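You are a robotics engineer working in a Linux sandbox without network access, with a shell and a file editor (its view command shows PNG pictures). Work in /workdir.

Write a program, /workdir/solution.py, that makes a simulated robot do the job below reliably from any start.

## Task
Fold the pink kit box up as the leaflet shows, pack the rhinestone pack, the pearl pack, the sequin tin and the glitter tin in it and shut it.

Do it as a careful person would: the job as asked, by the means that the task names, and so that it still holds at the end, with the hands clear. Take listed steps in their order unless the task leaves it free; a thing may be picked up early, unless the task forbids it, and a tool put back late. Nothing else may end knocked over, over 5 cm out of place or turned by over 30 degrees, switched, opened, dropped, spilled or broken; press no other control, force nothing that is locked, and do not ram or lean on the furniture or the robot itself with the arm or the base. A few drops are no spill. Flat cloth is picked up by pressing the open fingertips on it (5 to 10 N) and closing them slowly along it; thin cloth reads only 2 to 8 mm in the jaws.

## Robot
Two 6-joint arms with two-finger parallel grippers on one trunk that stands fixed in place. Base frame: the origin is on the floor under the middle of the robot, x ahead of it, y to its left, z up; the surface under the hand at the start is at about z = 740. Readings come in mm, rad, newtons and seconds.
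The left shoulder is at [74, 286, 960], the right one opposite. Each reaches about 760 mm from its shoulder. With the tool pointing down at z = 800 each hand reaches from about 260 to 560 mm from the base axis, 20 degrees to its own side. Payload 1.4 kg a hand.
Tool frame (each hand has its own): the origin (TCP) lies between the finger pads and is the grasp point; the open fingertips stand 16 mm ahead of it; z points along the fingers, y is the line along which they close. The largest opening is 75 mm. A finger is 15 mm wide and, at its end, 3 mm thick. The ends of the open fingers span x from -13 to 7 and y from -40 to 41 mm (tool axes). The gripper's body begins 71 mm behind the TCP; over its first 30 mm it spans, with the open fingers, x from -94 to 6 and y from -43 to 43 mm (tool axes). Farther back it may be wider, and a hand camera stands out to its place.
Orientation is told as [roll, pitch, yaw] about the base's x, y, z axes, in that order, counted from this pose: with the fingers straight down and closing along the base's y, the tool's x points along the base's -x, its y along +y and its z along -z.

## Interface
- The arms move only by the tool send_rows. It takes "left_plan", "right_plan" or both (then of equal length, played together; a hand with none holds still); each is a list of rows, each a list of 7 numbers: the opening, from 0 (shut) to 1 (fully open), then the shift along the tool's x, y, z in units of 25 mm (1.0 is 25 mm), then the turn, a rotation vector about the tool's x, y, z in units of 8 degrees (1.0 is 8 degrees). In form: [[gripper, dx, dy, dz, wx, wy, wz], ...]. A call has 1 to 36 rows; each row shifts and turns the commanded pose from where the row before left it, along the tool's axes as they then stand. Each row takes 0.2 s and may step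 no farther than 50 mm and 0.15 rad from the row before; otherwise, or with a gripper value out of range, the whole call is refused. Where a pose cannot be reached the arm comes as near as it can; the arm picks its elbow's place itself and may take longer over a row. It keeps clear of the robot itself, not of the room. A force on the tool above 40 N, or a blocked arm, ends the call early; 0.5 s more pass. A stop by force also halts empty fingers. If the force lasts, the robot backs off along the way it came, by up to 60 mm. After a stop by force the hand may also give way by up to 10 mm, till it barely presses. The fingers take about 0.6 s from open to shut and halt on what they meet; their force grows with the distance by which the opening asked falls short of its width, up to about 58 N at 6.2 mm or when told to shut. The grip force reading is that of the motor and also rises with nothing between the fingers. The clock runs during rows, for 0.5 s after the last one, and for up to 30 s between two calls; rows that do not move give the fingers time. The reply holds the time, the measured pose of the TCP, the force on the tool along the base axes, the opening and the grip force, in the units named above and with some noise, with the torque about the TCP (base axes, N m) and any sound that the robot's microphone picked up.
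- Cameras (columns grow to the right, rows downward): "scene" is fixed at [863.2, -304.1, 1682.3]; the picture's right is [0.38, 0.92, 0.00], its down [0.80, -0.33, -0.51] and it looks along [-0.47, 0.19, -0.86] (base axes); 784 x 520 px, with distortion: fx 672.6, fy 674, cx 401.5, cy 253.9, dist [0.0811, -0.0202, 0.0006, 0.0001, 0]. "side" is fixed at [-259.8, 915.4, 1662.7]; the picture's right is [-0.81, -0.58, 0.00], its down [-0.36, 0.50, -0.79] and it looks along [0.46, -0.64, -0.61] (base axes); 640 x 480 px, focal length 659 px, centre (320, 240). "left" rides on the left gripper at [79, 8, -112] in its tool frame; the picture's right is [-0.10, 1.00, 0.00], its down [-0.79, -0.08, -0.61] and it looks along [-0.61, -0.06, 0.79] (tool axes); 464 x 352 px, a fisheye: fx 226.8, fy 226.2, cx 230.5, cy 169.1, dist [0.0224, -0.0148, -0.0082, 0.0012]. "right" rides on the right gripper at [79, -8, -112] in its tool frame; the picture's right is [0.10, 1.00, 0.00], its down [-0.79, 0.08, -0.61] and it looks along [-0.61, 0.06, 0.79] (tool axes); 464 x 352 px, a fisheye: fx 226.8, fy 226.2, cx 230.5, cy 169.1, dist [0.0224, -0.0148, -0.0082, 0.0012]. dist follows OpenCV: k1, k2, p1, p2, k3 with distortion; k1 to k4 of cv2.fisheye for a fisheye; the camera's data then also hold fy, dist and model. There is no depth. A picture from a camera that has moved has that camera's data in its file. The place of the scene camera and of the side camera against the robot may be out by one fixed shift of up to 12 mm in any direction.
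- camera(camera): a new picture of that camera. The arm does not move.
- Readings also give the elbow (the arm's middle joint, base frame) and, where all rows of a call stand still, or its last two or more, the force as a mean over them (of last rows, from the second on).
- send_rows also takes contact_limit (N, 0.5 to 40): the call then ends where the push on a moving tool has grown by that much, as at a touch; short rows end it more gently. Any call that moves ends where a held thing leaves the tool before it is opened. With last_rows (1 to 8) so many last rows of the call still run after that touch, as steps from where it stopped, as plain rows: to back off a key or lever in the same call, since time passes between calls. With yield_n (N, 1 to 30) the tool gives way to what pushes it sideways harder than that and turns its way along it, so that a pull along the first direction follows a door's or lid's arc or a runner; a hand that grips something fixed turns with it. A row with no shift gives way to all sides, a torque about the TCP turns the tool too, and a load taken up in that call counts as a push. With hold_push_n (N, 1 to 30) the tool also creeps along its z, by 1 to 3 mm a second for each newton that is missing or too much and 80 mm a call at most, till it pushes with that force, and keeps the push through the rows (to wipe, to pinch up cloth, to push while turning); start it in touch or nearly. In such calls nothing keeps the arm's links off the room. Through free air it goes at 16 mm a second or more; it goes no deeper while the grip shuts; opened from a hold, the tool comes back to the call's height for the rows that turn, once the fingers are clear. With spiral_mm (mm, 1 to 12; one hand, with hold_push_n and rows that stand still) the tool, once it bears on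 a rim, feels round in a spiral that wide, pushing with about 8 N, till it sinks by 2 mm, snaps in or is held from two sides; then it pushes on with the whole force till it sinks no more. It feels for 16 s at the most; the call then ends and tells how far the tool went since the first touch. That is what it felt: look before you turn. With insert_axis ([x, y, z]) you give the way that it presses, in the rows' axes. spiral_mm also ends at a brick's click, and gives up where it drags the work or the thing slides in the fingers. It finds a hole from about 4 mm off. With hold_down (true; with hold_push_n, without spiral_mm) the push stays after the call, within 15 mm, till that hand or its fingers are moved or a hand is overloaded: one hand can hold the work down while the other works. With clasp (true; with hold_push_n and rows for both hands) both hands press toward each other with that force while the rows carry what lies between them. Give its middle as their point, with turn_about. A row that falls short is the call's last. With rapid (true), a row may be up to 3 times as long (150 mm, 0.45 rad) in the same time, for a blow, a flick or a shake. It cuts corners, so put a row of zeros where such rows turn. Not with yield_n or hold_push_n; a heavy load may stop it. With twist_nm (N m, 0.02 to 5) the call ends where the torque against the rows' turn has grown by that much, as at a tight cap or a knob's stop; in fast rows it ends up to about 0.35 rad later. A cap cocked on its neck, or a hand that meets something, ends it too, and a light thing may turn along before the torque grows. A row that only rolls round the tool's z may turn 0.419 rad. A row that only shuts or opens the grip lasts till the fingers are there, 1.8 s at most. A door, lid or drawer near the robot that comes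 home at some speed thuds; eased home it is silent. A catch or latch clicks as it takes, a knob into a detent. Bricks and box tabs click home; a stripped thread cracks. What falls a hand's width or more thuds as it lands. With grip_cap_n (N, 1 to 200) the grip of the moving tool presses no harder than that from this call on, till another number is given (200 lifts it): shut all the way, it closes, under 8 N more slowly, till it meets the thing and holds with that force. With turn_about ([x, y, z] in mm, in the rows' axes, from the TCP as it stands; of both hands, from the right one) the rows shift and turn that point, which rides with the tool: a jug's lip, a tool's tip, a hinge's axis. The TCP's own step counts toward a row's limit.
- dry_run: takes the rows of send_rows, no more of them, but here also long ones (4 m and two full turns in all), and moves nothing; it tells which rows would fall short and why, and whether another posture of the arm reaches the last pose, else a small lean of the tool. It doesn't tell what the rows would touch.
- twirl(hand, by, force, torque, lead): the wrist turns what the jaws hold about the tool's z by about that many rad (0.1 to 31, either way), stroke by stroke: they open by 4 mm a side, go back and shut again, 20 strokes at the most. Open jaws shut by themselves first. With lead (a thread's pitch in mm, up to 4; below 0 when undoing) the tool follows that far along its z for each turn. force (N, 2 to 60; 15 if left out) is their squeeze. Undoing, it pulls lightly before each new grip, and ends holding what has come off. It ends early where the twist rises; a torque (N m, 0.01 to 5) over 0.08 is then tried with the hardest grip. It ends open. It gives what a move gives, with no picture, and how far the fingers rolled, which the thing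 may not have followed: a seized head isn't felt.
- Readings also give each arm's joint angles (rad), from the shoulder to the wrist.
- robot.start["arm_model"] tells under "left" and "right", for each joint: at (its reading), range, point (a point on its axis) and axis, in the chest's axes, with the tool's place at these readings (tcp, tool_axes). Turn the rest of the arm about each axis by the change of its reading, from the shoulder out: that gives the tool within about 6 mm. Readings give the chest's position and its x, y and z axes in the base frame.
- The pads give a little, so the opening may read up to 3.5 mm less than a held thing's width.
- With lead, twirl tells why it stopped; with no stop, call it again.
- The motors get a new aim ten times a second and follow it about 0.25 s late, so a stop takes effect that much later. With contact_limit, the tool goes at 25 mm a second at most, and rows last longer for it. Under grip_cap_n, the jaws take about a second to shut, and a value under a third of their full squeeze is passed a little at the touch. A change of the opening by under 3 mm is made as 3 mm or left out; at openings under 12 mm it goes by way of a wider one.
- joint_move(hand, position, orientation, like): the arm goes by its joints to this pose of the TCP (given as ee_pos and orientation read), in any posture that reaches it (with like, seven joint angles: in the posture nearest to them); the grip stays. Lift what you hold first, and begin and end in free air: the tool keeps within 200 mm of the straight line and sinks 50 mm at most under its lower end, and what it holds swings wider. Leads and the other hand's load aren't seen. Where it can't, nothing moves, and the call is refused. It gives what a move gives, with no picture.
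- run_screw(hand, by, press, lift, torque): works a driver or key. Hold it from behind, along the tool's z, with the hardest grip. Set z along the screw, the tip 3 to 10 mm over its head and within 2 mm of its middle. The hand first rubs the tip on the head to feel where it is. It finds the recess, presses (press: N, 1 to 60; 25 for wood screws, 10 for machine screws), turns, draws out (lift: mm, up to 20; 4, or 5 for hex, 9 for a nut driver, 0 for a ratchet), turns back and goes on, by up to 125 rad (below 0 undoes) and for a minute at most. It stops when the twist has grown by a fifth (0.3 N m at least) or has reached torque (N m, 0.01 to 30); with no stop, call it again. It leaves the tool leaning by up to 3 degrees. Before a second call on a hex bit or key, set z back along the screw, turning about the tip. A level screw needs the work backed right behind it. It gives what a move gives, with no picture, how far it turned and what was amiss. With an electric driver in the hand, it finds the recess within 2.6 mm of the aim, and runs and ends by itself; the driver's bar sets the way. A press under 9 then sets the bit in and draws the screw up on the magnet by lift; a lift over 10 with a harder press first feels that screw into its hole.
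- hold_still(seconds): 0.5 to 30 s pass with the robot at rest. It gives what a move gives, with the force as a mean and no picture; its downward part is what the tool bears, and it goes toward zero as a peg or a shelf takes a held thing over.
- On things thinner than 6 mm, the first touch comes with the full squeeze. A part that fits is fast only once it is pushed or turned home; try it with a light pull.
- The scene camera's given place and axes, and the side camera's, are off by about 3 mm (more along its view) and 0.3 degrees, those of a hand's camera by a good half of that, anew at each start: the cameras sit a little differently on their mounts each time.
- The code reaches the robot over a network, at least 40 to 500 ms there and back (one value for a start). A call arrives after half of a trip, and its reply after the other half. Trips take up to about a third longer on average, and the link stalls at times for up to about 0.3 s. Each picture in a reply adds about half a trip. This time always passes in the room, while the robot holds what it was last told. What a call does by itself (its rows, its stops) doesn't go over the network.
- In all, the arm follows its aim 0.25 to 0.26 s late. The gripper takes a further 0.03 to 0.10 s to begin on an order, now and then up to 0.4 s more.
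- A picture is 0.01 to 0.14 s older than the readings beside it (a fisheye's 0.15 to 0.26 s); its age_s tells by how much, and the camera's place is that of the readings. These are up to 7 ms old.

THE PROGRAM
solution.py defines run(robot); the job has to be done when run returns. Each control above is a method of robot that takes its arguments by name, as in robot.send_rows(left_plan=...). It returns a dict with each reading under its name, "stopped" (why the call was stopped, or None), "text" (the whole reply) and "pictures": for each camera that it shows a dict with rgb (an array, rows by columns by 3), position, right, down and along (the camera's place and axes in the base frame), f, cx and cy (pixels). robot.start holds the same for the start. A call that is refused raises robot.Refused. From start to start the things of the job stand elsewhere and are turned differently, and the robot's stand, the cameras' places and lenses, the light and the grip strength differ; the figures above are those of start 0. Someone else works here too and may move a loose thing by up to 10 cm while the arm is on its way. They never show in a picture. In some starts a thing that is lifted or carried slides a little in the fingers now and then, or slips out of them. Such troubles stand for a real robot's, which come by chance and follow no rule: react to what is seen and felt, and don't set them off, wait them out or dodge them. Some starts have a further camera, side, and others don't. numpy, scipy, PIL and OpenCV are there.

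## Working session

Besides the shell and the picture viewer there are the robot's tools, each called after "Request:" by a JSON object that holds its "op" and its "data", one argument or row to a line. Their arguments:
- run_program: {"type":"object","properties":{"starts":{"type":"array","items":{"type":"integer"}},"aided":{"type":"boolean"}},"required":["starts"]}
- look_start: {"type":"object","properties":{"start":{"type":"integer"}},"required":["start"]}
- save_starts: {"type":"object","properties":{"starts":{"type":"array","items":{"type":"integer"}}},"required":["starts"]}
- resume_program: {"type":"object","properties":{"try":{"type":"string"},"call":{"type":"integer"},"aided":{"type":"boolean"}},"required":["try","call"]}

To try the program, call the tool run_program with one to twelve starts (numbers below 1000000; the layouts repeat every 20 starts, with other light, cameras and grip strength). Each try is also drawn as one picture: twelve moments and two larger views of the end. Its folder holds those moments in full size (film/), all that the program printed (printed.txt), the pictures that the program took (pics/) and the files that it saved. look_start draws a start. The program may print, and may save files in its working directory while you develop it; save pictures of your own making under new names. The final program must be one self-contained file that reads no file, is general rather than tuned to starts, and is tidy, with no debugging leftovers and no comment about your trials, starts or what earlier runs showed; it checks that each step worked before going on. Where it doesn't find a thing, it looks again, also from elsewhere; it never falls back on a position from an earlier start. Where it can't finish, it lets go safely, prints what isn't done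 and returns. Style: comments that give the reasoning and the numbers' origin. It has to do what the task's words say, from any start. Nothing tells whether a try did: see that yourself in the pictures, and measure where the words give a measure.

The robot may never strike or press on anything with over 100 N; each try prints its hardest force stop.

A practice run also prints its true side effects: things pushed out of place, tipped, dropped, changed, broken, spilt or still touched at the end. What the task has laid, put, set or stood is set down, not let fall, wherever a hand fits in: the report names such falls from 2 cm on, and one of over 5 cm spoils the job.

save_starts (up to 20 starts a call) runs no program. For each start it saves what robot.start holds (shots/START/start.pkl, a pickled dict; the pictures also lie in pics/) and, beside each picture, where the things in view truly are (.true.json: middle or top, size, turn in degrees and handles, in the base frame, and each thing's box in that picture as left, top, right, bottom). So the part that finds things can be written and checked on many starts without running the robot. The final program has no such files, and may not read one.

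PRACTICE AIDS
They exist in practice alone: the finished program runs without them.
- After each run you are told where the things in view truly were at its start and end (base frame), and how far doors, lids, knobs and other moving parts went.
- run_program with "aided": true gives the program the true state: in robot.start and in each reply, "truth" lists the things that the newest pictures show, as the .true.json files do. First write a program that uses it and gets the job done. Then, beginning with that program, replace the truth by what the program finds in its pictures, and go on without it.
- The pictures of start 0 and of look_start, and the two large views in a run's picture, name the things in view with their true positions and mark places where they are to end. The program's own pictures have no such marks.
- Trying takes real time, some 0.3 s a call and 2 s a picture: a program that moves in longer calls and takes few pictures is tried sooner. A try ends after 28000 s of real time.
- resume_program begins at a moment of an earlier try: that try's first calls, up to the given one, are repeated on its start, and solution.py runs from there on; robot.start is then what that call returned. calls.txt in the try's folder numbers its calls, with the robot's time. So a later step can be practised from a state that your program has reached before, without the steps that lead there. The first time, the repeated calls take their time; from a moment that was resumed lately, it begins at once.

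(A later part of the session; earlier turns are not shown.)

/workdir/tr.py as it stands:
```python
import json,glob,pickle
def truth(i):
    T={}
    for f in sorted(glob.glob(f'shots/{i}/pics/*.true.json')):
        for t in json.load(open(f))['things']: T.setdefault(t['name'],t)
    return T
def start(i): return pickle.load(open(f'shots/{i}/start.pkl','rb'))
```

```bash
cd /workdir; cat head.py geo.py arm.py camc.py box.py
```

```text
import math

import cv2
import numpy as np
from scipy.ndimage import map_coordinates
from scipy.optimize import least_squares
from scipy.spatial.transform import Rotation

# ---------------------------------------------------------------- geometry

X, Y, Z = np.eye(3)
DOWN = np.diag([-1.0, 1.0, -1.0])  # the tool's axes at orientation [0, 0, 0]


class Failed(Exception):
    """A step cannot be done, or did not work."""


def unit(v):
    v = np.asarray(v, float)
    return v / np.linalg.norm(v, axis=-1, keepdims=True)


def expm(w):
    return Rotation.from_rotvec(w).as_matrix()


def rotvec(R):
    return Rotation.from_matrix(R).as_rotvec()


def spin(axis, angle):
    """Rotation(s) about the x, y or z axis (0, 1, 2), in rad."""
    angle = np.asarray(angle, float)
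    R = np.zeros(angle.shape + (3, 3))
    i, j = (axis + 1) % 3, (axis + 2) % 3
    R[..., axis, axis] = 1
    R[..., i, i] = R[..., j, j] = np.cos(angle)
    R[..., j, i] = np.sin(angle)
    R[..., i, j] = -R[..., j, i]
    return R


def rot(axis, degrees):
    return expm(np.multiply.outer(np.radians(degrees), unit(axis)))


def pose(R, p):
    R, p = np.asarray(R, float), np.asarray(p, float)
    T = np.zeros(np.broadcast_shapes(R.shape[:-2], p.shape[:-1]) + (4, 4))
    T[..., :3, :3], T[..., :3, 3], T[..., 3, 3] = R, p, 1
    return T


def shift(p):
    return pose(np.eye(3), p)


def twist(x):
    return pose(expm(x[3:]), x[:3])


def inv(T):
    R = np.swapaxes(T[..., :3, :3], -1, -2)
    return pose(R, -(R @ T[..., :3, 3:])[..., 0])


def app(T, p):
    """Point(s) p moved by the pose(s) T."""
    p = np.asarray(p, float)
    if p.ndim == 1:
        return T[..., :3, :3] @ p + T[..., :3, 3]
    return p @ np.swapaxes(T[..., :3, :3], -1, -2) + T[..., None, :3, 3]


def square(M):
    """The rotation nearest to a matrix of rounded axes."""
    U, _, V = np.linalg.svd(M)
    return U @ V


def between(A, B, t):
    """Pose(s) at the fraction(s) t of the straight way from A to B."""
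    turn = np.multiply.outer(t, rotvec(A[:3, :3].T @ B[:3, :3]))
    return pose(A[:3, :3] @ expm(turn), A[:3, 3] + np.multiply.outer(t, B[:3, 3] - A[:3, 3]))


def gap(A, B):
    """Distance (mm) and angle (rad) between two poses."""
    return np.linalg.norm(A[:3, 3] - B[:3, 3]), np.linalg.norm(rotvec(A[:3, :3].T @ B[:3, :3]))


def heading(v):
    return math.degrees(math.atan2(v[1], v[0]))


def wrap(degrees):
    return (degrees + 180) % 360 - 180


# ---------------------------------------------------------------- the arms

JOINTS = [0, 1, 3, 4, 5, 6]  # the third of the seven readings is a dummy
AXES = (2, 1, 1, 1, 0, 2)  # yaw, three pitches, swing, roll
STIFFNESS = np.array([80, 80, 80, 10, 10, 10])  # N m per rad of the joints' servos
LAG = np.array([4, 15, 11, 10, 8, 7]) / 1000  # rad by which friction holds each joint back
TIP = np.array([-2.5, 0, 16])  # the middle of the fingertips' ends, in tool axes

# The readings come from the motors, so the true hand lies elsewhere. What explains that, with the
# spread expected of each part: joint zeros, joint scales, sag (rad per m of lever), backlash,
# the place of the arm's foot and that of the tool.
ERROR_SPREAD = np.r_[[0.03, 0.03, 0.03, 0.07, 0.05, 0.05], [0.008] * 6, [0.01, 0.02, 0.02, 0.08, 0.08, 0.08],
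                     [0.0015] * 6, [25.0] * 3, [0.012] * 3, [1.5] * 3, [0.006] * 3]
ERROR_MEAN = np.r_[[0, 0.01, 0.01, 0.04, 0, 0], [0] * 12, [-0.0027, -0.001, -0.001, -0.0015, -0.0005, -0.0005],
                   [20, 0, 0], [0] * 9]

# Balls that cover an arm: link (upper arm, forearm, two wrist links), place on the link, radius.
ARM_BALLS = np.array([
    [1, 130, 0, 0, 35], [1, 200, 0, 0, 35], [1, 264, 0, 0, 45], [2, 40, 0, 40, 40], [2, 90, 0, 38, 32],
    [2, 140, 0, 22, 35], [2, 195, 0, 12, 32], [2, 255, 0, -2, 49], [3, 39, 0, -26, 28], [3, 70, 0, -79, 34],
    [3, 19, 0, -79, 31], [4, 0, 0, 0, 33], [4, 0, 0, -32, 32]], float)
# Balls that cover the hand, in tool axes: place, radius, and how the ball moves with the jaws.
HAND_BALLS = np.array(
    [[-42, 0, -108, 32, 0], [84, 0, -116, 14, 0], [55, 0, -122, 8, 0], [25, 0, -128, 8, 0]]
    + [[x, s * y, z, r, s * jaw] for s in (1, -1) for x, y, z, r, jaw in [
        (-78, 27, -86, 17, 0), (-44, 27, -86, 17, 0), (-10, 27, -86, 17, 0),
        (-6, 14, -58, 14, 1), (-32, 13, -58, 14, 1), (-58, 11, -60, 13, 1), (-84, 9, -62, 11, 1),
        (-4, 9, -34, 10, 1), (-22, 8, -32, 10, 1), (-40, 7, -40, 9, 1),
        (0, 5, -14, 6, 1), (-12, 5, -14, 6, 1), (-24, 5, -17, 6, 1), (1, 3, 0, 4, 1), (-13, 3, -1, 4, 1)]], float)


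class Arm:
    """One arm: its kinematics, its errors as far as they are known, and what it was last told."""

    def __init__(self, start, hand):
        self.hand, self.side = hand, 1 if hand == "left" else -1
        self.take_model(start["arm_model"][hand], pose(square(np.array(start["chest axes"]).T), start["chest position"]))
        self.set_errors(np.zeros(len(ERROR_MEAN)))
        self.grip = 75.0
        self.touch = TIP  # where on the tool it pushes
        self.way = np.zeros(6)  # the way each joint last turned
        self.shots = []
        self.read(start)
        self.rebase()

    def take_model(self, model, chest):
        """Brings the given joints into the form: yaw, three pitches in one plane, swing, roll."""
        points = app(chest, np.array(model["point"])[JOINTS])
        axes = unit(np.array(model["axis"])[JOINTS] @ chest[:3, :3].T)
        tool = chest @ pose(square(np.array(model["tool_axes"]).T), model["tcp"])
        self.q0, self.limits = np.array(model["at"])[JOINTS], np.array(model["range"])[JOINTS]
        out = np.cross(axes[1], Z)
        out *= np.sign(out @ (points[3] - points[0]))
        self.foot = points[0] * [1, 1, 0]
        plane = pose(spin(2, math.atan2(out[1], out[0])), self.foot)
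        p, a, tool = app(inv(plane), points), axes @ plane[:3, :3], inv(plane) @ tool
        forward = a[4] * np.sign(a[4] @ (p[4] - p[3]))
        wrist = p[4] + forward * (forward @ (p[5] - p[4]))  # where the last two axes cross
        pitch = [math.atan2(-v[2], v[0]) for v in (p[2] - p[1], p[3] - p[2], forward)]
        hand = spin(1, -pitch[2]) @ tool[:3, :3] @ DOWN
        self.t0 = np.array([math.atan2(out[1], out[0]), pitch[0], pitch[1] - pitch[0], pitch[2] - pitch[1],
                            math.atan2(-hand[1, 2], hand[2, 2]), math.atan2(-hand[0, 1], hand[0, 0])])
        self.sign = np.sign([a[0, 2], a[1, 1], a[2, 1], a[3, 1], a[4] @ forward, -a[5] @ tool[:3, 2]])
        self.steps = np.array([self.foot, p[1] * [1, 0, 1], X * np.linalg.norm(p[2] - p[1]), X * np.linalg.norm(p[3] - p[2]),
                               spin(1, -pitch[2]) @ (wrist - p[3]) * [1, 0, 1], np.zeros(3)])
        self.tool = np.eye(4)
        self.tool = inv(self.links(self.q0)[5]) @ plane @ tool

    def set_errors(self, e):
        self.errors = e
        self.backlash = e[18:24]
        self.foot_error = shift(self.foot + 900 * Z) @ twist(e[24:30]) @ shift(-self.foot - 900 * Z)
        self.tool_error = twist(e[30:36])

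    def read(self, reply):
        self.motors = np.array(reply[self.hand + "_joint angles"])[JOINTS]
        self.width = reply[self.hand + "_width"]
        self.force = np.array(reply[self.hand + "_force"])

    def rebase(self):
        """After a stop the robot takes the measured pose as its command."""
        self.q_goal = self.q_sent = self.q
        self.queue, self.push, self.trim = [], np.zeros(3), np.zeros(6)
        self.q_command = self.motors.copy()
        self.command = self.nominal(self.motors)

    @property
    def q(self):
        return self.motors + self.backlash * self.way

    @property
    def pose(self):
        return self.fk(self.q)

    @property
    def goal(self):
        return self.fk(self.q_goal)

    def links(self, q):
        t = self.t0 + self.sign * (np.asarray(q) - self.q0)
        frames, T = [], np.eye(4)
        for i, axis in enumerate(AXES):
            T = T @ pose(spin(axis, t[..., i]), self.steps[i])
            frames.append(T)
        return frames

    def nominal(self, q):
        """The tool's pose as the robot reckons it."""
        return self.links(q)[5] @ self.tool

    def levers(self, q):
        """Lever (m) of the hand's weight about each joint."""
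        frames = self.links(q)
        weight = app(frames[5] @ self.tool, [-35, 0, -110])
        return self.sign * np.stack([(np.cross(weight - T[..., :3, 3], -Z) * T[..., :3, axis]).sum(-1)
                                     for T, axis in zip(frames, AXES)], -1) / 1000

    def bend(self, q):
        e = self.errors
        return e[:6] + e[6:12] * (q - self.q0) + e[12:18] * self.levers(q)

    def true_links(self, q):
        return [self.foot_error @ T for T in self.links(q + self.bend(q))]

    def fk(self, q):
        """The tool's true pose."""
        return self.true_links(q)[5] @ self.tool @ self.tool_error

    def ik(self, G):
        """Joint angles for true pose(s), and how far (rad) they stay from the joints' ends."""
        F = inv(self.foot_error) @ G @ inv(self.tool @ self.tool_error)
        w = F[..., :3, 3] - self.foot
        yaw = np.arctan2(w[..., 1], w[..., 0])
        R = spin(2, -yaw) @ F[..., :3, :3]
        pitch = np.arctan2(R[..., 0, 2], R[..., 2, 2])
        swing = np.arcsin(np.clip(-R[..., 1, 2], -1, 1))
        roll = np.arctan2(R[..., 1, 0], R[..., 1, 1])
        offset = spin(1, pitch) @ self.steps[4] + self.steps[1]
        out, down = np.hypot(w[..., 0], w[..., 1]) - offset[..., 0], offset[..., 2] - w[..., 2]
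        l1, l2 = self.steps[2, 0], self.steps[3, 0]
        stretch = (out ** 2 + down ** 2 - l1 ** 2 - l2 ** 2) / (2 * l1 * l2)
        elbow = np.arccos(np.clip(stretch, -1, 1))
        shoulder = np.arctan2(down, out) - np.arctan2(l2 * np.sin(elbow), l1 + l2 * np.cos(elbow))
        t = np.stack([yaw, shoulder, elbow, pitch - shoulder - elbow, swing, roll], -1)
        true = self.q0 + self.sign * (t - self.t0)
        q = true - self.bend(true - self.bend(true))
        spare = np.minimum(q - self.limits[:, 0], self.limits[:, 1] - q).min(-1)
        return q, np.minimum(spare, 3 * (0.97 - stretch))  # a straight elbow counts as an end

    def balls(self, q, width, nominal=False):
        """Middles and radii of the balls that cover arm and hand."""
        frames = self.links(q) if nominal else self.true_links(q)
        arm = [app(frames[int(b[0])], b[1:4])[..., None, :] for b in ARM_BALLS]
        hand = HAND_BALLS[:, :3] + np.outer(HAND_BALLS[:, 4] * width / 2, Y)
        return np.concatenate(arm + [app(frames[5] @ self.tool, hand)], -2), np.r_[ARM_BALLS[:, 4], HAND_BALLS[:, 3]]

    def line(self, A, B, step):
        """Joint angles, one set a row, along the straight line between two poses."""
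        distance, angle = gap(A, B)
        n = max(1, math.ceil(distance / step - 0.05), math.ceil(angle / min(0.1, step / 100)))
        q, spare = self.ik(between(A, B, np.arange(1, n + 1) / n))
        if spare.min() < 0.035:
            raise Failed(f"the {self.hand} arm does not reach {B[:3, 3].round()}")
        return list(q)

    def swing(self, q0, q1, step=40):
        """Joint angles, one set a row, straight in the joints."""
        distance, angle = gap(self.fk(q0), self.fk(q1))
        n = max(1, math.ceil(1.2 * distance / step), math.ceil(angle / 0.09), math.ceil(np.abs(q1 - q0).max() / 0.1))
        return list(np.linspace(q0, q1, n + 1)[1:])

    def add(self, path, push=None, grip=None):
        """Queues these joint angles. The push (N) and the opening (mm) change evenly on the way."""
        start = np.r_[self.push, self.grip]
        self.push = self.push if push is None else np.asarray(push, float)
        self.grip = self.grip if grip is None else grip
        for q, rest in zip(path, np.linspace(start, np.r_[self.push, self.grip], len(path) + 1)[1:]):
            self.queue.append((q, rest[:3], rest[3]))
        self.q_goal = self.queue[-1][0]
        return self

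    def to(self, G=None, step=30, push=None, grip=None, rows=1):
        """Queues a straight move, in rows that change the push by 3 N at most."""
        A = self.goal
        G = A if G is None else G
        rows = max(rows, 0 if push is None else math.ceil(np.linalg.norm(push - self.push) / 3))
        path = self.line(A, G, step)
        if len(path) < rows:
            path = list(self.ik(between(A, G, np.arange(1, rows + 1) / rows))[0])
        return self.add(path, push, grip)

    def give(self, q, push):
        """How far the soft joints are bent by pushing with this force at the fingertip."""
        frames = self.true_links(q)
        tip = app(frames[5] @ self.tool, self.touch)
        torques = [(np.cross(tip - T[..., :3, 3], push) * T[..., :3, axis]).sum(-1) for T, axis in zip(frames, AXES)]
        return self.sign * np.stack(torques, -1) / 1000 / STIFFNESS

    def rows(self, count):
        """The next rows of the queue. Each joint is told more by what friction, backlash and the push take."""
        rows, steps, self.queue = [], self.queue[:count], self.queue[count:]
        for q, push, grip in steps + steps[-1:] * (count - len(steps)):
            self.way = np.clip(self.way + (q - self.q_sent) / 0.002, -1, 1)
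            self.q_sent = q
            self.q_command = np.clip(q + (LAG - self.backlash) * self.way + self.give(q, push) + self.trim,
                                     self.limits[:, 0] + 0.02, self.limits[:, 1] - 0.02)
            T = self.nominal(self.q_command)
            distance, angle = gap(self.command, T)
            T = between(self.command, T, min(1, 49 / max(distance, 1e-6), 0.147 / max(angle, 1e-6)))
            step, self.command = inv(self.command) @ T, T
            rows.append([float(v) for v in np.r_[np.clip(grip / 75, 0, 1), step[:3, 3] / 25,
                                                 np.degrees(rotvec(step[:3, :3])) / 8]])
        return rows

    def calibrate(self):
        """Fits the errors to the shots: tool poses seen by the hand camera, each with its weight matrix."""
        motors, ways, seen, weights = (np.array(x) for x in zip(*self.shots))
        unseen, at_start = inv(seen), self.nominal(self.q0)[:3, 3]

        def misfit(x):
            self.set_errors(ERROR_MEAN + x * ERROR_SPREAD)
            T = self.fk(np.vstack([motors + self.backlash * ways, self.q0]))
            D = unseen @ T[:-1]
            e = weights @ np.concatenate([D[:, :3, 3], rotvec(D[:, :3, :3])], 1)[..., None]
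            # In the start posture the fingertips are only some millimetres from their reading.
            return np.r_[e.ravel(), (T[-1, :3, 3] - at_start) / 7, x]

        fit = least_squares(misfit, (self.errors - ERROR_MEAN) / ERROR_SPREAD, loss="soft_l1", f_scale=2.5)
        return np.linalg.norm(misfit(fit.x)[:6 * len(seen)].reshape(-1, 6), axis=1)


# ---------------------------------------------------------------- cameras

class Cam:
    """One picture with its lens. T is the camera's pose (right, down, along), at first as given."""

    def __init__(self, picture):
        self.rgb = picture["rgb"]
        self.f = np.array([picture["f"], picture.get("fy", picture["f"])])
        self.c = np.array([picture["cx"], picture["cy"]])
        self.fisheye = picture.get("model") == "fisheye"
        self.dist = np.array(picture.get("dist", np.zeros(5)), float)
        axes = np.column_stack([picture["right"], picture["down"], picture["along"]])
        self.T = pose(square(axes), picture["position"])

    def project(self, points, T=None):
        p = app(inv(self.T if T is None else T), np.atleast_2d(points))
        k = self.dist
        if self.fisheye:
            r = np.hypot(p[..., 0], p[..., 1]) + 1e-9
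            t = np.arctan2(r, p[..., 2])
            t2 = np.minimum(t * t, 2.0)
            scale = t * (1 + t2 * (k[0] + t2 * (k[1] + t2 * (k[2] + t2 * k[3])))) / r
            return p[..., :2] * scale[..., None] * self.f + self.c
        depth = np.maximum(p[..., 2], 1.0)
        x, y = p[..., 0] / depth, p[..., 1] / depth
        r2 = np.minimum(x * x + y * y, 1.5)
        scale = 1 + r2 * (k[0] + r2 * (k[1] + r2 * k[4]))
        return np.stack([x * scale + 2 * k[2] * x * y + k[3] * (r2 + 2 * x * x),
                         y * scale + k[2] * (r2 + 2 * y * y) + 2 * k[3] * x * y], -1) * self.f + self.c

    def rays(self, pixels):
        """Unit directions, in the camera's axes, of these pixels."""
        n, k = (np.atleast_2d(pixels) - self.c) / self.f, self.dist
        if self.fisheye:
            r = t = np.linalg.norm(n, axis=1) + 1e-9
            for _ in range(8):
                t2 = np.minimum(t * t, 2.0)
                t = r / (1 + t2 * (k[0] + t2 * (k[1] + t2 * (k[2] + t2 * k[3]))))
            return np.column_stack([n * (np.sin(t) / r)[:, None], np.cos(t)])
        n = cv2.undistortPoints(n[:, None], np.eye(3), k)[:, 0]
        return unit(np.column_stack([n, np.ones(len(n))]))

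    def on_plane(self, pixels, z):
        d = self.rays(pixels) @ self.T[:3, :3].T
        return self.T[:3, 3] + d * ((z - self.T[2, 3]) / d[:, 2])[:, None]


# ---------------------------------------------------------------- the box

# The flat blank, in mm from the middle of its base and of the card's 3 mm: u across, v toward the lid.
# Each panel: the panel it hangs on, a point on the crease, the heading away from the crease, its outline.
def mirrored(half):
    return half + [(-u, v) for u, v in half[::-1]]


PANELS = {
    "base": (None, (0, 0), 0, mirrored([(81.5, -86.5), (81.5, 86.5)])),
    "front wall": ("base", (0, -86.5), -90, mirrored([(80.5, -139.5), (80.5, -86.5)])),
    "wall top": ("front wall", (0, -139.5), -90, mirrored([(79.7, -146.5), (79.7, -139.5)])),
    "inner wall": ("wall top", (0, -146.5), -90, mirrored(
        [(26, -197), (29, -200), (61, -200), (64, -197), (76, -197), (79.5, -146.5)])),
    "back wall": ("base", (0, 86.5), 90, mirrored([(80.5, 86.5), (80.5, 139.5)])),
    "lid": ("back wall", (0, 139.5), 90, mirrored([(76.5, 139.5), (76.5, 303)])),
    "lid flap": ("lid", (0, 303), 90, mirrored([(73, 303), (59.3, 349.3)])),
}
for _name, _s in (("left", -1), ("right", 1)):
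    for _part, (_parent, _at, _out, _shape) in {
        " side": ("base", (81.5, 0), 90 - 90 * _s, [(81.5, -83), (134.4, -83), (134.4, 84.5), (81.5, 84.5)]),
        " front ear": (_name + " side", (108, -83), -90, [(84.5, -142.7), (122.3, -142.7), (132.7, -122.7), (132.7, -83), (84.5, -83)]),
        " back ear": (_name + " side", (108, 84.5), 90, [(84.5, 84.5), (132.7, 84.5), (132.7, 124.7), (122.3, 144.3), (84.5, 144.3)]),
        " lid wing": ("lid", (75.5, 225), 90 - 90 * _s, [(75.5, 146), (87.7, 150), (96.3, 156.7), (110, 175), (121, 196.7),
                                                         (121, 281.3), (75.5, 298.6)]),
    }.items():
        PANELS[_name + _part] = (_parent, (_s * _at[0], _at[1]), _out, [(_s * u, v) for u, v in _shape][::_s])
CREASES = {name: pose(rot(Z, out), (*at, 0)) for name, (_, at, out, _) in PANELS.items()}


class Box:
    """The box as it is believed to be: the pose of its base and the angle of each crease."""

    def __init__(self, T, angles=None):
        self.T = T
        self.angles = dict.fromkeys(PANELS, 0.0) | (angles or {})

    def folded(self, angles):
        return Box(self.T, self.angles | angles)

    def frames(self):
        """For each panel, the pose that takes its place on the flat blank to its place in the room."""
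        frames = {None: self.T}
        for name, (parent, *_) in PANELS.items():
            fold = pose(spin(1, -math.radians(self.angles[name])), np.zeros(3))
            frames[name] = frames[parent] @ CREASES[name] @ fold @ inv(CREASES[name])
        del frames[None]
        return frames

    def crease(self, name):
        """A frame on the crease: x toward the panel where it lies unfolded, z the way that it folds."""
        return self.frames()[PANELS[name][0]] @ CREASES[name]

    def room(self, middles, radii, but=()):
        """How far these balls stay from the card."""
        least = np.full(middles.shape[:-2], np.inf)
        for name, T in self.frames().items():
            if name not in but:
                p, outline = app(inv(T), middles), np.array(PANELS[name][3])
                beside = np.maximum(np.maximum(outline.min(0) - p[..., :2], p[..., :2] - outline.max(0)), 0)
                least = np.minimum(least, (np.sqrt((beside ** 2).sum(-1) + p[..., 2] ** 2) - radii - 1.5).min(-1))
        return least
```

```bash
cd /workdir; cat flat.py dev.py dev2.py e10.py
```

```text
HALF=[(0,-197),(25,-197),None,(29,-200),(61,-200),None,(64,-197),(76,-197),(79.7,-143),None,(84.5,-142.7),(122.3,-142.7),(132.7,-122.7),(132.7,-84),None,(134.4,-82),(134.4,84),None,(132.7,86),(132.7,124.7),(122.3,144.3),(86,144.3),None,(87.7,150),(96.3,156.7),(110,175),(121,196.7),(121,281.3),(79,297.3),None,(72.3,305.3),(59.3,349.3),(0,349.3)]
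def outline(step=5):
    P=[];N=[]
    for s in(1,-1):
        for a,b in zip(HALF[:-1],HALF[1:]):
            if a is None or b is None: continue
            a=np.array(a,float);b=np.array(b,float);l=np.linalg.norm(b-a)
            if l<8: continue
            t=(b-a)/l
            for d in np.arange(3,l-2,step):
                p=a+t*d;P.append([s*p[0],p[1],1.5]);N.append([s*t[1],-t[0],0])
    return np.array(P),np.array(N)
def flat_fit(c,B,T=None,ranges=(22,12,6,3,2)):
    P0,N=outline();P0=app(B,P0);N=N@B[:3,:3].T;T=c.T.copy() if T is None else T
    im=cv2.GaussianBlur(c.rgb.astype('f4'),(0,0),0.7)
    for rng in ranges:
        P=P0-np.outer(((T[:3,3]-P0)*N).sum(1)>0,[0,0,2.0])
        p=c.project(P,T);t=c.project(P+np.cross([0,0,1],N),T)-p;n=np.column_stack([t[:,1],-t[:,0]]);n/=np.linalg.norm(n,axis=1)[:,None]+1e-9
        n*=np.sign(((c.project(P+N,T)-p)*n).sum(1))[:,None]
        s=np.arange(-rng-3,rng+3.1,.5);Xs=p[:,None]+s[None,:,None]*n[:,None]
        pr=np.stack([map_coordinates(im[...,k],[Xs[...,1],Xs[...,0]],order=1) for k in range(3)],-1)
        g=pr[:,4:-8,0]-pr[:,8:-4,0];ins=pr[:,:-12];out=pr[:,12:]
        ok=(out[...,1]>out[...,0]+12)&(ins[...,0]>ins[...,1]-3)&(ins[...,0]>130)
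        i=np.clip(np.argmax(g*ok,1),1,g.shape[1]-2);a=np.arange(len(i));good=(g*ok)[a,i]>25
        y0,y1,y2=g[a,i-1],g[a,i],g[a,i+1];d=s[6:-6][i]+np.clip(0.5*(y0-y2)/np.minimum(y0-2*y1+y2,-1e-3),-1,1)*.5
        q=(p+n*d[:,None])[good];nn=n[good];PP=P[good]
        if good.sum()<30: return None
        f=lambda x:np.r_[((c.project(PP,T@pose(expm(x[3:]/200),x[:3]))-q)*nn).sum(1),x*.03]
        r=least_squares(f,np.zeros(6),loss='cauchy',f_scale=max(.5,rng/6));T=T@pose(expm(r.x[3:]/200),r.x[:3])
    return dict(T=T,n=good.sum(),res=np.median(np.abs(r.fun)),P=PP,px=q,nn=nn,cam=c)

def weight(f,m):
    T=f['T']@inv(m);g=lambda x:((f['cam'].project(f['P'],T@twist(x)@m)-f['px'])*f['nn']).sum(1)
    e=g(np.zeros(6));ok=np.abs(e)<1;Jm=np.column_stack([(g(d)-e)/d.max() for d in np.eye(6)*[.1,.1,.1,.001,.001,.001]])[ok]
    return T,np.linalg.cholesky(Jm.T@Jm/len(Jm)+1e-9*np.eye(6)).T/.2
import pickle
np.set_printoptions(precision=1,suppress=True,linewidth=200)
def lean(x_heading,toward=0,by=0):
    """Tool axes: x points to x_heading, then the fingers are leaned so that they point toward that heading."""
    x_heading,toward,by=np.broadcast_arrays(*(np.radians(np.asarray(v,float)) for v in(x_heading,toward,by)))
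    return spin(2,toward)@spin(1,-by)@spin(2,x_heading-toward+math.pi)@DOWN
def grid(*axes): return [g.ravel() for g in np.meshgrid(*axes,indexing='ij')]
def tip_at(R,p,t=TIP): return pose(R,np.asarray(p,float)-R@np.asarray(t,float))
NA=len(ARM_BALLS)
def apart(p,r,p2,r2):
    d=np.sqrt(np.maximum((p**2).sum(-1)[...,:,None]+(p2**2).sum(-1)[...,None,:]-2*p@np.swapaxes(p2,-1,-2),0))
    return (d-r[:,None]-r2).min((-1,-2))
class Rig:
    def __init__(s,robot):
        s.robot=robot;st=robot.start;s.L=Arm(st,'left');s.R=Arm(st,'right');s.arms={'left':s.L,'right':s.R};s.log=[];s.r=robot.start;s.calls=0
    def other(s,a): return s.R if a is s.L else s.L
    def room(s,a,q,width):
        p,r=a.balls(q,width)
        bar=np.hypot(np.maximum(p[...,0]-162,0),np.maximum(p[...,2]-860,0))-r
        sh=np.hypot(p[...,0]-70,p[...,1]-a.side*295)-r-55
        b=app(inv(s.B0),p);leaf=(175-b[...,0])*.9+(b[...,2]+10)*.42-r
        floor=np.where(r>9,p[...,2]-r-752,99)
        return np.minimum(np.minimum(bar[...,7:].min(-1),sh[...,8:].min(-1)),np.minimum(leaf.min(-1),floor.min(-1)))
    def mutual(s,a,q,w,qo,wo):
        o=s.other(a);return np.minimum(apart(*a.balls(q,w),*o.balls(qo,wo)),apart(*[x[...,:NA+4,:] if x.ndim>1 else x[:NA+4] for x in a.balls(q,w,True)+o.balls(qo,wo,True)]))
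    def choose(s,a,G,cost,width,others=None,wo=75,tag=''):
        """G: candidates x waypoints."""
        q,spare=a.ik(G);spare=spare.min(1);ok=np.flatnonzero(spare>.08)
        if not len(ok): raise Failed('no reach '+tag)
        c=s.room(a,q[ok],width).min(1);cost=np.broadcast_to(cost,spare.shape)
        if others is not None:
            for qo in others: c=np.minimum(c,s.mutual(a,q[ok],width,qo,wo).min(1))
        score=cost[ok]+np.maximum(0,.3-spare[ok])*60+np.maximum(0,25-c)*.6+np.maximum(0,8-c)*10;i=np.argmin(score)
        print('   choose',tag,a.hand,len(ok),'clear',round(c[i]),'spare',round(spare[ok[i]],2),'cost',round(cost[ok[i]]))
        if c[i]<0: raise Failed('no room '+tag)
        return ok[i],q[ok[i]]
    def play(s,**k):
        while True:
            arms=[a for a in s.arms.values() if a.queue]
            if not arms: return s.r
            n=min(36,max(len(a.queue) for a in arms))
            r=s.robot.send_rows(**{a.hand+'_plan':a.rows(n) for a in arms},**k);s.r=r;s.calls+=1
            for a in s.arms.values(): a.read(r)
            bad=[x for x in r if 'out of reach' in x]
            snd=[l for l in r['text'].split('\n') if not l.startswith(('left','right','chest','clock','stops so far'))]
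            if snd: print('TEXT',snd)
            s.log.append(('move',{a.hand:(a.motors.copy(),a.q_sent.copy(),a.q_command.copy(),a.way.copy(),a.force,a.width,r[a.hand+'_torque']) for a in arms},r['clock']))
            if r['stopped'] or bad:
                print('STOP',r['stopped'],[(x[:5],r[x][:90]) for x in bad])
                for a in arms: a.rebase()
                if bad: raise Failed('short')
    def go(s,a,G=None,step=30,push=None,grip=None,rows=1,**k): a.to(G,step,push,grip,rows);return s.play(**k)
    def travel(s,a,G,g=None,floor=815):
        """Up, over and down to G."""
        o=s.other(a);A=a.goal;best=None
        def low(T): p,r=a.balls(a.ik(T)[0],75);return (p[:,2]-r).min()
        for extra,aside in((0,0),(30,0),(0,60),(0,130),(60,60),(60,130),(0,200)):
            try:
                up=[shift(Z*max(0,floor+extra-low(T)))@T for T in(A,G)]
                q1,q2=a.ik(up[0])[0],a.ik(up[1])[0];mid=(q1+q2)/2;mid[0]+=a.sign[0]*a.side*aside/400
                for _ in range(12):
                    p,r=a.balls(mid,75)
                    if (p[:,2]-r).min()>floor+extra: break
                    mid[1]-=.04
                over=a.swing(q1,mid)+a.swing(mid,q2)
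                path=(a.line(A,up[0],25) if up[0][2,3]>A[2,3] else[]),over,(a.line(up[1],G,20) if up[1][2,3]>G[2,3] else[])
            except Failed: continue
            Q=np.array(over);w=max(a.width,g or 0);c=min(s.room(a,Q,w).min(),s.mutual(a,Q,w,o.q,o.width).min())
            if best is None or c>best[0]+3: best=c,path
            if c>15: break
        if best is None or best[0]<0: raise Failed(f'no way {best and best[0]}')
        a.trim=np.zeros(6)
        for part,grip in zip(best[1],(None,g,None)):
            if part: a.add(part,np.zeros(3),grip)
        return s.play()
    def park(s,a,g=None): return s.travel(a,pose(lean(180+a.side*10,a.side*10,10),[330,a.side*(380 if a.side<0 else 450),900]),g)
    def pic(s,c,tag=''):
        r=s.robot.camera(camera=c);s.calls+=1;s.truth={t['name'].replace('pink kit box','').strip():t for t in r.get('truth',[])}
        s.log.append(('pic',c,tag,r['pictures'][c],{h:(a.q.copy(),a.pose,a.width,a.motors.copy(),a.way.copy()) for h,a in s.arms.items()},s.truth));return Cam(r['pictures'][c])
    def tell(s,tag,c='scene'):
        s.pic(c,tag);T=s.truth;b=T.get('')
        if b: s.B=pose(rot(Z,b['yaw']),b['centre'][:2]+[750.5])
        s.box=Box(s.B,(s.box.angles if hasattr(s,'box') else {})|{k:t['now'] for k,t in T.items() if 'now' in t})
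        print(tag,'(%d %d %d)'%(*b['centre'][:2],b['yaw'])+(' tilt %d'%b['tilt'] if b['tilt'] else '') if b else None,' '.join(''.join(w[0] for w in k.split())+'=%.1f'%t['now'] for k,t in T.items() if 'now' in t and abs(t['now'])>=1))
    def where(s,a,t=TIP):
        print('   ',a.hand[0],'tip',app(inv(s.B)@a.pose,t),'goal',app(inv(s.B)@a.goal,t),'F',a.force,'w',a.width)
    def mark(s,name):
        d={k:v for k,v in s.__dict__.items() if k not in('robot','log','r','L','R','arms','truth','box')};d['boxstate']=(s.box.T,s.box.angles)
        pickle.dump(dict(rig=d,arms={h:a.__dict__ for h,a in s.arms.items()}),open(f'ck_{name}.pkl','wb'));print('MARK',name,s.calls)
    def save(s): pickle.dump(s.log,open('log.pkl','wb'))
def restore(c,robot=None):
    D=Rig.__new__(Rig);D.__dict__.update(c['rig']);D.robot=robot;D.log=[];D.arms={}
    for h,d in c['arms'].items(): a=Arm.__new__(Arm);a.__dict__=dict(queue=[],push=np.zeros(3),trim=np.zeros(6),touch=TIP,q_sent=d['q_goal'])|d;D.arms[h]=a;a.grip=a.grip*75 if 'queue' not in d else a.grip
    if hasattr(D,'boxstate'): D.box=Box(*D.boxstate)
    D.L,D.R=D.arms['left'],D.arms['right'];return D
def resume(robot):
    import base64
    return restore(pickle.loads(base64.b64decode(CK)),robot)
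def truth_box(T):
    t=[x for x in T if x['name']=='pink kit box'][0];return pose(rot(Z,t['yaw']),t['centre'][:2]+[750.5])
def shot(D,a,c,ranges=(22,12,6,3,2)):
    m=inv(a.nominal(a.motors))@c.T;f=flat_fit(c,D.B,a.pose@m,ranges)
    if f and f['res']<.4 and f['n']>60 and gap(f['T'],a.pose@m)[0]<45: a.shots.append((a.motors.copy(),a.way.copy(),*weight(f,m)));return a.calibrate()
def cal_all(D):
    rng=np.random.default_rng(0);B=D.B
    for a in(D.L,D.R): print(shot(D,a,Cam(D.robot.start['pictures'][a.hand]),(35,22,12,6,3,2)));a.rebase()
    for a,o in((D.R,D.L),(D.L,D.R)):
        D.park(o);n=0
        while len(a.shots)<11 and n<3000:
            n+=1;h=150 if len(a.shots)<3 else rng.uniform(50,110);p=app(B,[rng.uniform(-130,130),rng.uniform(-150,200 if a.side>0 else 100),h]);az=heading(p-a.foot)
            G=pose(lean(az+180+rng.uniform(-80,80),az+rng.uniform(-70,70),rng.uniform(0,45)),p);q,sp=a.ik(G)
            if sp<.2 or min(D.room(a,q,75),D.mutual(a,q,75,o.q,75))<40: continue
            try: D.travel(a,G,floor=790)
            except Failed: continue
            D.go(a);e=shot(D,a,D.pic(a.hand,'cal'))
        print(a.hand,'cal',e)
def rate(D,a,G,cost,width,boxes,but=()):
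    """Scores candidates x waypoints."""
    q,spare=a.ik(G);spare=spare.min(1);ok=np.flatnonzero(spare>.08)
    q=q[ok];room=D.room(a,q,width).min(1) if len(ok) else np.zeros(0);p,r=a.balls(q,width)
    card=np.min([b.room(p,r,but).min(1) for b in boxes],0) if len(ok) else room
    sc=cost[ok]+np.maximum(0,.3-spare[ok])*60+np.maximum(0,20-room)*.5+np.maximum(0,6-room)*10+np.maximum(0,8-card)*2+np.maximum(0,1-card)*20
    o=np.argsort(sc);o=o[(room[o]>0)&(card[o]>-1)]
    return ok[o],q[o],sc[o]
def holders(D,a,pts,pcost,boxes,panel='base'):
    T=boxes[0].frames()[panel];az=heading(app(T,[*pts[0],0])-a.foot)
    xh,tw,by,k=grid(np.arange(-90,91,30),np.arange(-90,91,30),[0,12,24,36,48],np.arange(len(pts)));m=(by>0)|(tw==0);xh,tw,by,k=xh[m],tw[m],by[m],k[m]
    R=lean(az+180+xh,az+tw,by);P=app(T,np.c_[np.array(pts),np.full(len(pts),1.5)])[k]
    corners=np.array([[x,y,16] for x in(-10,5) for y in(-3,3)]);c=corners@np.swapaxes(R,1,2);wt=np.exp(-(c[...,2]-c[...,2].min(1,keepdims=True))*2);low=(c*wt[...,None]).sum(1)/wt.sum(1)[:,None]
    G=np.stack([pose(R,P-low+Z*z) for z in(60,0)],1);i,q,sc=rate(D,a,G,np.array(pcost)[k]+by*.15+(by/20)**2+abs(xh)*.01,0,boxes)
    return G[i],q,sc,np.c_[np.array(pts)[k],xh,tw,by][i]
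def pair(D,opts):
    """opts: per arm (pusher G,q,score,info,width, holder G,q,score,info)."""
    best=None
    for a,(G,q,sc,info,w),(HG,hq,hsc,hinfo) in opts:
        o=D.other(a);hq=hq[:400,-1]
        for i in range(min(len(sc),14)):
            if not len(hq) or best and sc[i]+hsc[0]>best[0]: break
            c=np.min([D.mutual(o,hq,0,qq,w) for qq in q[i]],0);tot=sc[i]+hsc[:400]+np.maximum(0,30-c)*.4+np.maximum(0,10-c)*10;j=np.argmin(tot)
            if c[j]>0 and(best is None or tot[j]<best[0]): best=tot[j],a,G[i],HG[j],info[i],hinfo[j],c[j]
    if best is None: raise Failed('no pair')
    print('   choose',best[1].hand,'pushes',best[4],'hold',best[5],'clear',round(best[6]),'score',round(best[0],1));return best[1:4]+(best[4],)
def pad_pose(F,y,flip,psi,tilt,w,x,z):
    """Pad's tip at (x,y,z) of the crease frame, facing the crease."""
    R=spin(1,-np.radians(tilt))@spin(0,np.radians(psi))@lean(90*flip);sg=np.sign(R[...,0,1]);cx=np.where(np.abs(psi)<1,-2.5,np.where(R[...,2,0]<0,5,-10))
    t=np.stack(np.broadcast_arrays(cx,sg*w/2,16.),-1)
    return F@pose(R,np.stack(np.broadcast_arrays(x,y,z),-1)-(R@t[...,None])[...,0])
def plan_lift(D,name,L,ys,end,pts,pcost,panel='base',w=50):
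    F=D.box.crease(name);boxes=[D.box.folded({name:t}) for t in(0,60,end)];opts=[]
    y,flip,psi,tilt=grid(ys,[1,-1],[0,-10,10,-20,20,-30,30],[-6,-12])
    r=L-13;way=[(L+4,40),(L+4,-1.5)]+[(r*math.cos(t),r*math.sin(t)) for t in np.radians([50,end])]
    G=np.stack([pad_pose(F,y,flip,psi,tilt,w,x,z) for x,z in way],1)
    for a in(D.L,D.R):
        i,q,sc=rate(D,a,G,abs(psi)*.25+abs(y-ys[0])*.02-tilt*.1,w,[D.box],but=[name])
        if len(i): opts.append((a,(G[i],q,sc,np.c_[y,flip,psi,tilt][i],w),holders(D,D.other(a),pts,pcost,boxes,panel)))
    return pair(D,opts)
def pinch_pose(F,y,flip,psi,tilt,w,x,z=1.5):
    """The inner pad's tip at (x,y,z) of the crease frame, the other finger outward."""
    R=spin(1,-np.radians(tilt))@spin(0,np.radians(psi))@lean(90*flip);sg=np.sign(lean(90*flip)[...,0,1]);cx=np.where(np.abs(psi)<1,-2.5,np.where(psi*flip<0,5,-10))
    t=np.stack(np.broadcast_arrays(cx,-sg*w/2,16.),-1)
    return F@pose(R,np.stack(np.broadcast_arrays(x,y,z),-1)-(R@t[...,None])[...,0])
def plan_pinch(D,name,L,ys):
    F=D.box.crease(name);best=None
    y,flip,psi,top=grid(ys,[1,-1],[0,-12,12],[40,32,24])
    G=np.stack([pinch_pose(F,y,flip,psi,t+0*top,w,x,z) for t,w,x,z in((-2,75,L-71,1.5),(top,62,-12,3),(top,75,-12,3),(0,75,-15,60))],1)
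    for a in(D.L,D.R):
        q=a.ik(G)[0][:,:3];qc=q+a.give(q,-22*Z);sp=np.minimum(qc-a.limits[:,0],a.limits[:,1]-qc).min((1,2))
        i,q,sc=rate(D,a,G,abs(psi)*.5+abs(y-ys[0])*.02+(40-top)*.5+np.maximum(0,.06-sp)*300,75,[D.box],but=[name,PANELS[name][0]])
        if len(i) and(best is None or sc[0]<best[0]): best=sc[0],a,y[i[0]],flip[i[0]],psi[i[0]],top[i[0]]
    if best is None: raise Failed('no pinch '+name)
    print('   choose',name,best[1].hand,best[2:],round(best[0],1));return best[1:]
def raise_flap(D,name,L,ys,overs=(110,),N=22):
    a,y,flip,psi,top=plan_pinch(D,name,L,ys);D.park(D.other(a));F=D.box.crease(name)
    P=lambda *x:pinch_pose(F,y,flip,psi,*x);inner=lambda w:app(inv(P(0,w,0,0)),app(F,[0,y,0]))
    def wh(tag):
        T=inv(F)@a.pose;i=app(T,inner(a.width));o=app(T,inner(-a.width))
        print('  ',tag,'in',i[::2],'out',o[::2],'F',a.force@F[:3,:3],'w',a.width,'g',D.r[a.hand+'_grasp_force'],end=' ');D.tell('',a.hand);return i[0]
    D.travel(a,P(0,75,L-71,40),75);fails=0
    while D.box.angles[name]<48 and fails<3:
        th=D.box.angles[name];F=D.box.crease(name);ex=L*math.cos(math.radians(th))+1.5*math.sin(math.radians(th));d=min(26,71-ex);t=-2.3 if th<5 else 2
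        a.touch=TIP if th<5 else inner(75)
        a.to(P(t,75,-d,8),12,grip=75).to(P(t,75,-d),3,-3*Z).to(push=-N*Z);D.play();wh('pressed')
        w=d+ex-5;D.go(a,P(t,w+1.5,-d+1.5),3,grip=w,rows=3);x=wh('pinched')
        while t<top:
            if D.r[a.hand+'_grasp_force']<9: w=min(w,a.width-.5)-3;x+=1
            t=min(top,t+8);a.touch=inner(w);D.go(a,P(t,w+1,x,1.5+3*math.sin(math.radians(t))),30,grip=w,rows=2);x=wh(round(t))
            if D.box.angles[name]<t-4: fails+=1;break
        a.to(P(t,75,x),20,grip=75,rows=2).to(P(2,75,min(x,-8),8),15,0*Z);D.play();wh('open')
    if fails==3: return
    F=D.box.crease(name);a.touch=inner(75)
    a.to(P(2,75,-12,8),12).to(P(2,75,-12),3,-3*Z).to(push=-N*Z);D.play()
    for w in(35,25,14): a.touch=inner(w);D.go(a,P(2,w,-12),4,grip=w);wh(w)
    C=lambda t:F@pose(spin(1,-math.radians(t-90)),np.zeros(3))@inv(F)@P(0,0,0,10)
    a.touch=TIP;a.to(P(0,14,-9,10),4,0*Z).to(C(90),4,grip=1,rows=3);D.play();wh('clamped')
    for t in overs:
        D.go(a,C(t),10,-4*Z,grip=1);wh(t);a.to(C(90),10,0*Z).to(grip=40,rows=2);D.play();wh('rest')
    D.go(a,shift(Z*55)@a.goal,15)
def jaws(L,d,th,phi):
    """Opening at which the outer finger touches the flap."""
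    t,p=math.radians(th),math.radians(phi);d0=d*math.cos(p)-(1.5+3*math.sin(p))*math.sin(p)
    if th-phi<90: return d0+L*math.cos(t-p)+1.5*math.sin(t-p)
    return (d*math.sin(t)+(1.5+3*math.sin(p))*math.cos(t)+1.5)/math.sin(t-p)
def overfold(D,name,L,plan,peak,N=22,wait=0):
    a,y,flip,psi,top=plan;F=D.box.crease(name)
    P=lambda *x:pinch_pose(F,y,flip,psi,*x);inner=lambda w:app(inv(P(0,w,0,0)),app(F,[0,y,0]))
    def wh(tag):
        T=inv(F)@a.pose;i=app(T,inner(a.width));o=app(T,inner(-a.width))
        print('  ',tag,'in',i[::2],'out',o[::2],'F',a.force@F[:3,:3],'w',a.width,'g',D.r[a.hand+'_grasp_force'],end=' ');D.tell('',a.hand);return i[0]
    th=D.box.angles[name];d=min(60,71-L*math.cos(math.radians(th))-1.5*math.sin(math.radians(th)))
    D.go(a,P(2,75,-d,60),20,grip=75);a.touch=inner(75)
    a.to(P(2,75,-d,8),12).to(P(2,75,-d),3,-3*Z).to(push=-N*Z);D.play();wh('pressed')
    def phi(t):
        p=2+(32-2)*min(1,(t-th)/max(105-th,25))
        while t-p>90 and d*math.sin(math.radians(p))/math.sin(math.radians(t-p))>40: p-=.5
        return p
    for part in np.array_split(np.linspace(th,peak,13)[1:],3):
        for t in part:
            p=phi(t);w=jaws(L,d,t,p);a.to(P(p,w,-d,1.5+3*math.sin(math.radians(p))),20,grip=w)
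        a.touch=inner(w);D.play();wh((round(t),round(p),round(w)))
    if wait: D.robot.hold_still(seconds=wait);D.calls+=1;wh('waited')
    a.to(P(30,75,-d),10,grip=75).to(P(5,75,-d+15,10),10,0*Z).to(P(0,75,-25,60),15);D.play();wh('REST')
def resync(D,a):
    T=a.command;r=D.robot.joint_move(hand=a.hand,position=T[:3,3].tolist(),orientation=Rotation.from_matrix(T[:3,:3]@DOWN).as_euler('xyz').tolist(),like=np.insert(a.q_command,2,0).tolist());D.calls+=1
    for b in D.arms.values(): b.read(r)
    print('   resync',r['stopped'],app(inv(a.goal)@a.pose,TIP)-TIP)
def run(robot):
    D=resume(robot)
    try:
        D.go(D.L,shift(Z*15)@D.L.goal);resync(D,D.L);D.tell('start');plan=plan_pinch(D,'right side',53,[0])
        for peak,wait in((130,0),(130,15),(150,0),(165,0)): overfold(D,'right side',53,plan,peak,wait=wait)
        D.mark('a')
    finally: D.save()
```

View /workdir/start0/pics/000_scene.png

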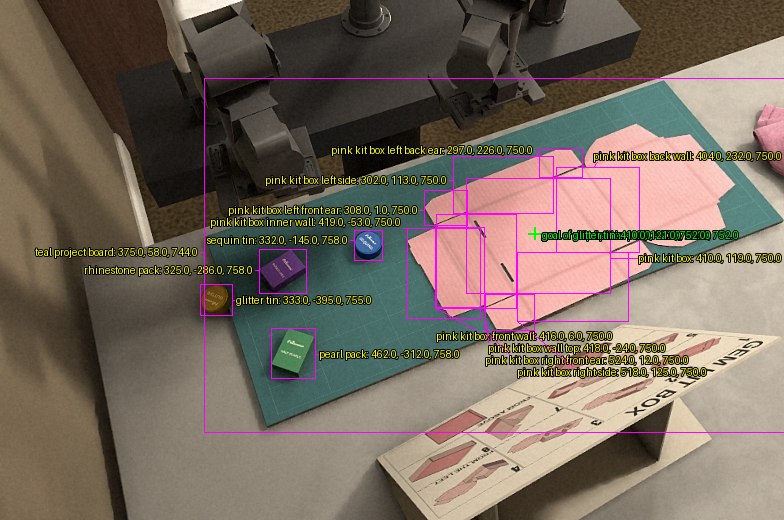

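```bash
cd /workdir
python3 -c "
from tr import *
import json
for t in truth(10): print(json.dumps(t)[:420])
"; cat runs/021_start10/printed.txt | tail -40; cat sh.py; cat mock.py
```

```text
"pink kit box"
"rhinestone pack"
"pink kit box inside"
"pearl pack"
"sequin tin"
"glitter tin"
"pink kit box left side"
"pink kit box left front ear"
"pink kit box front wall"
"teal project board"
"pink kit box wall top"
"pink kit box left back ear"
"pink kit box inner wall"
"pink kit box back wall"
"pink kit box right side"
"pink kit box right front ear"
   resync None [-1.6  1.  -2.6]
start (335 64 -2) rs=55.1
   choose right side left (np.int64(0), np.int64(1), np.int64(0), np.int64(40)) 1.2
   pressed in [-41.9  -2.3] out [32.9 -0.1] F [-0.3  0.2 23.4] w 74.8 g 0.1  (335 64 -2) rs=55.1
   (80, 17, 62) in [-44.1  -1.1] out [15.7 15.1] F [ 2.2 -1.7 19.1] w 62.0 g 0.0  (335 64 -2) rs=81.6
   (105, 32, 49) in [-47.2  -2.3] out [-4.9 21.6] F [ 1.7 -0.7 18.8] w 48.6 g 0.1  (335 64 -2) rs=106.7
   (130, 32, 30) in [-46.   -2.4] out [-19.9  12.6] F [ 1.2  0.3 21.3] w 30.1 g 0.6  (335 64 -2) rs=131.7
   REST in [-22.9  63.5] out [52.1 64.3] F [-2.7  1.7  1.1] w 75.0 g 0.0  (335 64 -2) rs=65.6
   pressed in [-49.9  -2.1] out [24.8  0.1] F [ 1.5  0.4 23.6] w 74.8 g 0.0  (335 64 -2) rs=65.6
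   (87, 18, 65) in [-51.9  -0.9] out [ 9.7 18. ] F [ 3.1 -2.3 19.2] w 64.5 g 0.1  (335 64 -2) rs=88.6
   (109, 32, 53) in [-54.5  -2.1] out [-9.8 23.5] F [ 0.5 -2.1 19.7] w 51.5 g 0.0  (335 64 -2) rs=110.7
   (130, 32, 36) in [-53.6  -2.6] out [-22.4  15.5] F [ 0.4 -1.  21.8] w 36.1 g 0.0  (335 64 -2) rs=131.7
   waited in [-53.6  -2.6] out [-22.4  15.5] F [ 0.4 -1.  21.8] w 36.1 g 0.0  (335 64 -2) rs=131.7
   REST in [-25.1  59.1] out [49.9 59. ] F [-6.9  4.5  0.9] w 75.0 g 0.1  (335 64 -2) rs=78.2
   pressed in [-60.7  -1.6] out [14.   0.6] F [ 0.4  0.2 23.3] w 74.8 g 0.0  (335 64 -2) rs=77.6
   (102, 29, 67) in [-64.5  -1.6] out [-4.3 28.9] F [ 1.1 -0.4 20.9] w 67.5 g 0.0  (335 64 -2) rs=102.7
   (126, 32, 47) in [-64.6  -2.1] out [-23.8  21.8] F [ 0.4 -0.5 19.5] w 47.3 g 0.0  (335 64 -2) rs=127.4
   (150, 32, 32) in [-57.5  -2. ] out [-29.6  15.6] F [ 1.3  0.1 20.2] w 33.0 g 4.3  (334 64 -2) rs=140.4 rbe=-11.6 rfe=-11.6
   REST in [-24.9  59. ] out [50.1 59. ] F [-3.2  1.5  0.4] w 75.0 g 0.0  (334 64 -2) rs=80.4
   pressed in [-61.9  -1.7] out [12.8  0.5] F [-1.5  1.6 23.5] w 74.8 g 0.0  (334 64 -2) rs=80.4
   (109, 32, 63) in [-67.2  -1.8] out [-13.6  29. ] F [ 0.1 -2.9 20.1] w 61.8 g 0.1  (334 64 -2) rs=112.6
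   (137, 32, 42) in [-65.2  -1.8] out [-28.5  19.7] F [-1.1  0.5 24.7] w 42.5 g 1.8  (334 64 -2) rs=137.4 rbe=-5.3 rfe=-5.3
   (165, 26, 22) in [-47.8   2.6] out [-27.5  13.6] F [-0.4  1.1 18.2] w 23.1 g 3.7  (334 64 -2) rs=143.6 rfe=-14.8 rbe=-15.0
   REST in [-24.3  59.1] out [50.7 59.7] F [-4.   1.7 -0.1] w 75.0 g 0.0  (334 64 -2) rs=82.4
MARK a 228
import sys,glob,cv2,numpy as np
# usage: sh.py run idx,idx [x0,y0,x1,y1] [scale] [cols]
run=glob.glob(f'runs/{sys.argv[1]}*')[0];fs=sorted(glob.glob(run+'/pics/*.png'))
if sys.argv[2].startswith('f'): fs=sorted(glob.glob(run+'/film/*.png'));sys.argv[2]=sys.argv[2][1:]
ims=[cv2.imread(fs[int(i)]) for i in sys.argv[2].split(',')]
if len(sys.argv)>3 and sys.argv[3]!='-': x0,y0,x1,y1=map(int,sys.argv[3].split(','));ims=[i[y0:y1,x0:x1] for i in ims]
s=float(sys.argv[4]) if len(sys.argv)>4 else 1;ims=[cv2.resize(i,None,fx=s,fy=s,interpolation=cv2.INTER_CUBIC if s>=1 else cv2.INTER_AREA) for i in ims]
h=max(i.shape[0] for i in ims);w=max(i.shape[1] for i in ims);ims=[np.pad(i,((0,h-i.shape[0]),(0,w-i.shape[1]),(0,0))) for i in ims]
c=int(sys.argv[5]) if len(sys.argv)>5 else 2
c=min(c,len(ims))
while len(ims)%c: ims.append(ims[0]*0)
cv2.imwrite('v/a.png',np.vstack([np.hstack(ims[i:i+c]) for i in range(0,len(ims),c)]));print([fs[int(i)].split('/')[-1] for i in sys.argv[2].split(',')])
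"""Kinematic dry run of solution.py: catches crashes and reach failures before a real run."""
import sys,runpy,numpy as np,os,io,contextlib
from tr import *
n=int(sys.argv[1]) if len(sys.argv)>1 else 10
ns=runpy.run_path('solution.py');G=ns['run'].__globals__
class Robot:
    class Refused(Exception): pass
    def __init__(s): s.start=start(n);s.T=truth(n);s.start['truth']=list(s.T.values());s.last=dict(s.start);s.rows=0
    def now(s,name):
        f=sys._getframe()
        while f and 'name' not in f.f_locals or f and f.f_code.co_filename.endswith('mock.py'): f=f.f_back
        k=name.replace('pink kit box ','');s.ang=getattr(s,'ang',{})
        if f and f.f_locals['name']==k: s.ang[k]=min(90,s.ang.get(k,0)+5.)
        return s.ang.get(k,0)
    def reply(s,**k):
        r=dict(s.last);r.update(stopped=None,text='clock',truth=[dict(t,now=s.now(t['name'])) if 'now' in t else t for t in s.T.values()]);r.update(k);return r
    def send_rows(s,**k):
        D=sys._getframe(1).f_locals['s']
        for h in('left','right'):
            if h+'_plan' in k:
                a=D.arms[h];s.last[h+'_joint angles']=list(np.insert(a.q_sent-a.backlash*a.way,2,0));g=k[h+'_plan'][-1][0];s.cap=k.get('grip_cap_n',getattr(s,'cap',200));s.last[h+'_width']=75*g if g>0 or s.cap==200 else 62
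                assert 1<=len(k[h+'_plan'])<=36 and all(0<=r[0]<=1 for r in k[h+'_plan'])
            else: a=D.arms[h];s.last[h+'_joint angles']=list(np.insert(a.motors,2,0))
        return s.reply()
    def camera(s,camera): return s.reply()
    def hold_still(s,seconds): return s.reply()
    def joint_move(s,**k): return s.reply()
os.makedirs('/tmp/mock',exist_ok=True);r=Robot();os.chdir('/tmp/mock');out=io.StringIO()
try:
    with contextlib.redirect_stdout(out): ns['run'](r)
    print('mock ok');print('\n'.join(l for l in out.getvalue().split('\n') if 'choose' in l or 'NOTE' in l))
except Exception as e:
    import traceback;print('\n'.join(out.getvalue().split('\n')[-5:]));print(''.join(traceback.format_exc().split('\n',3)[3:])[-900:])
```

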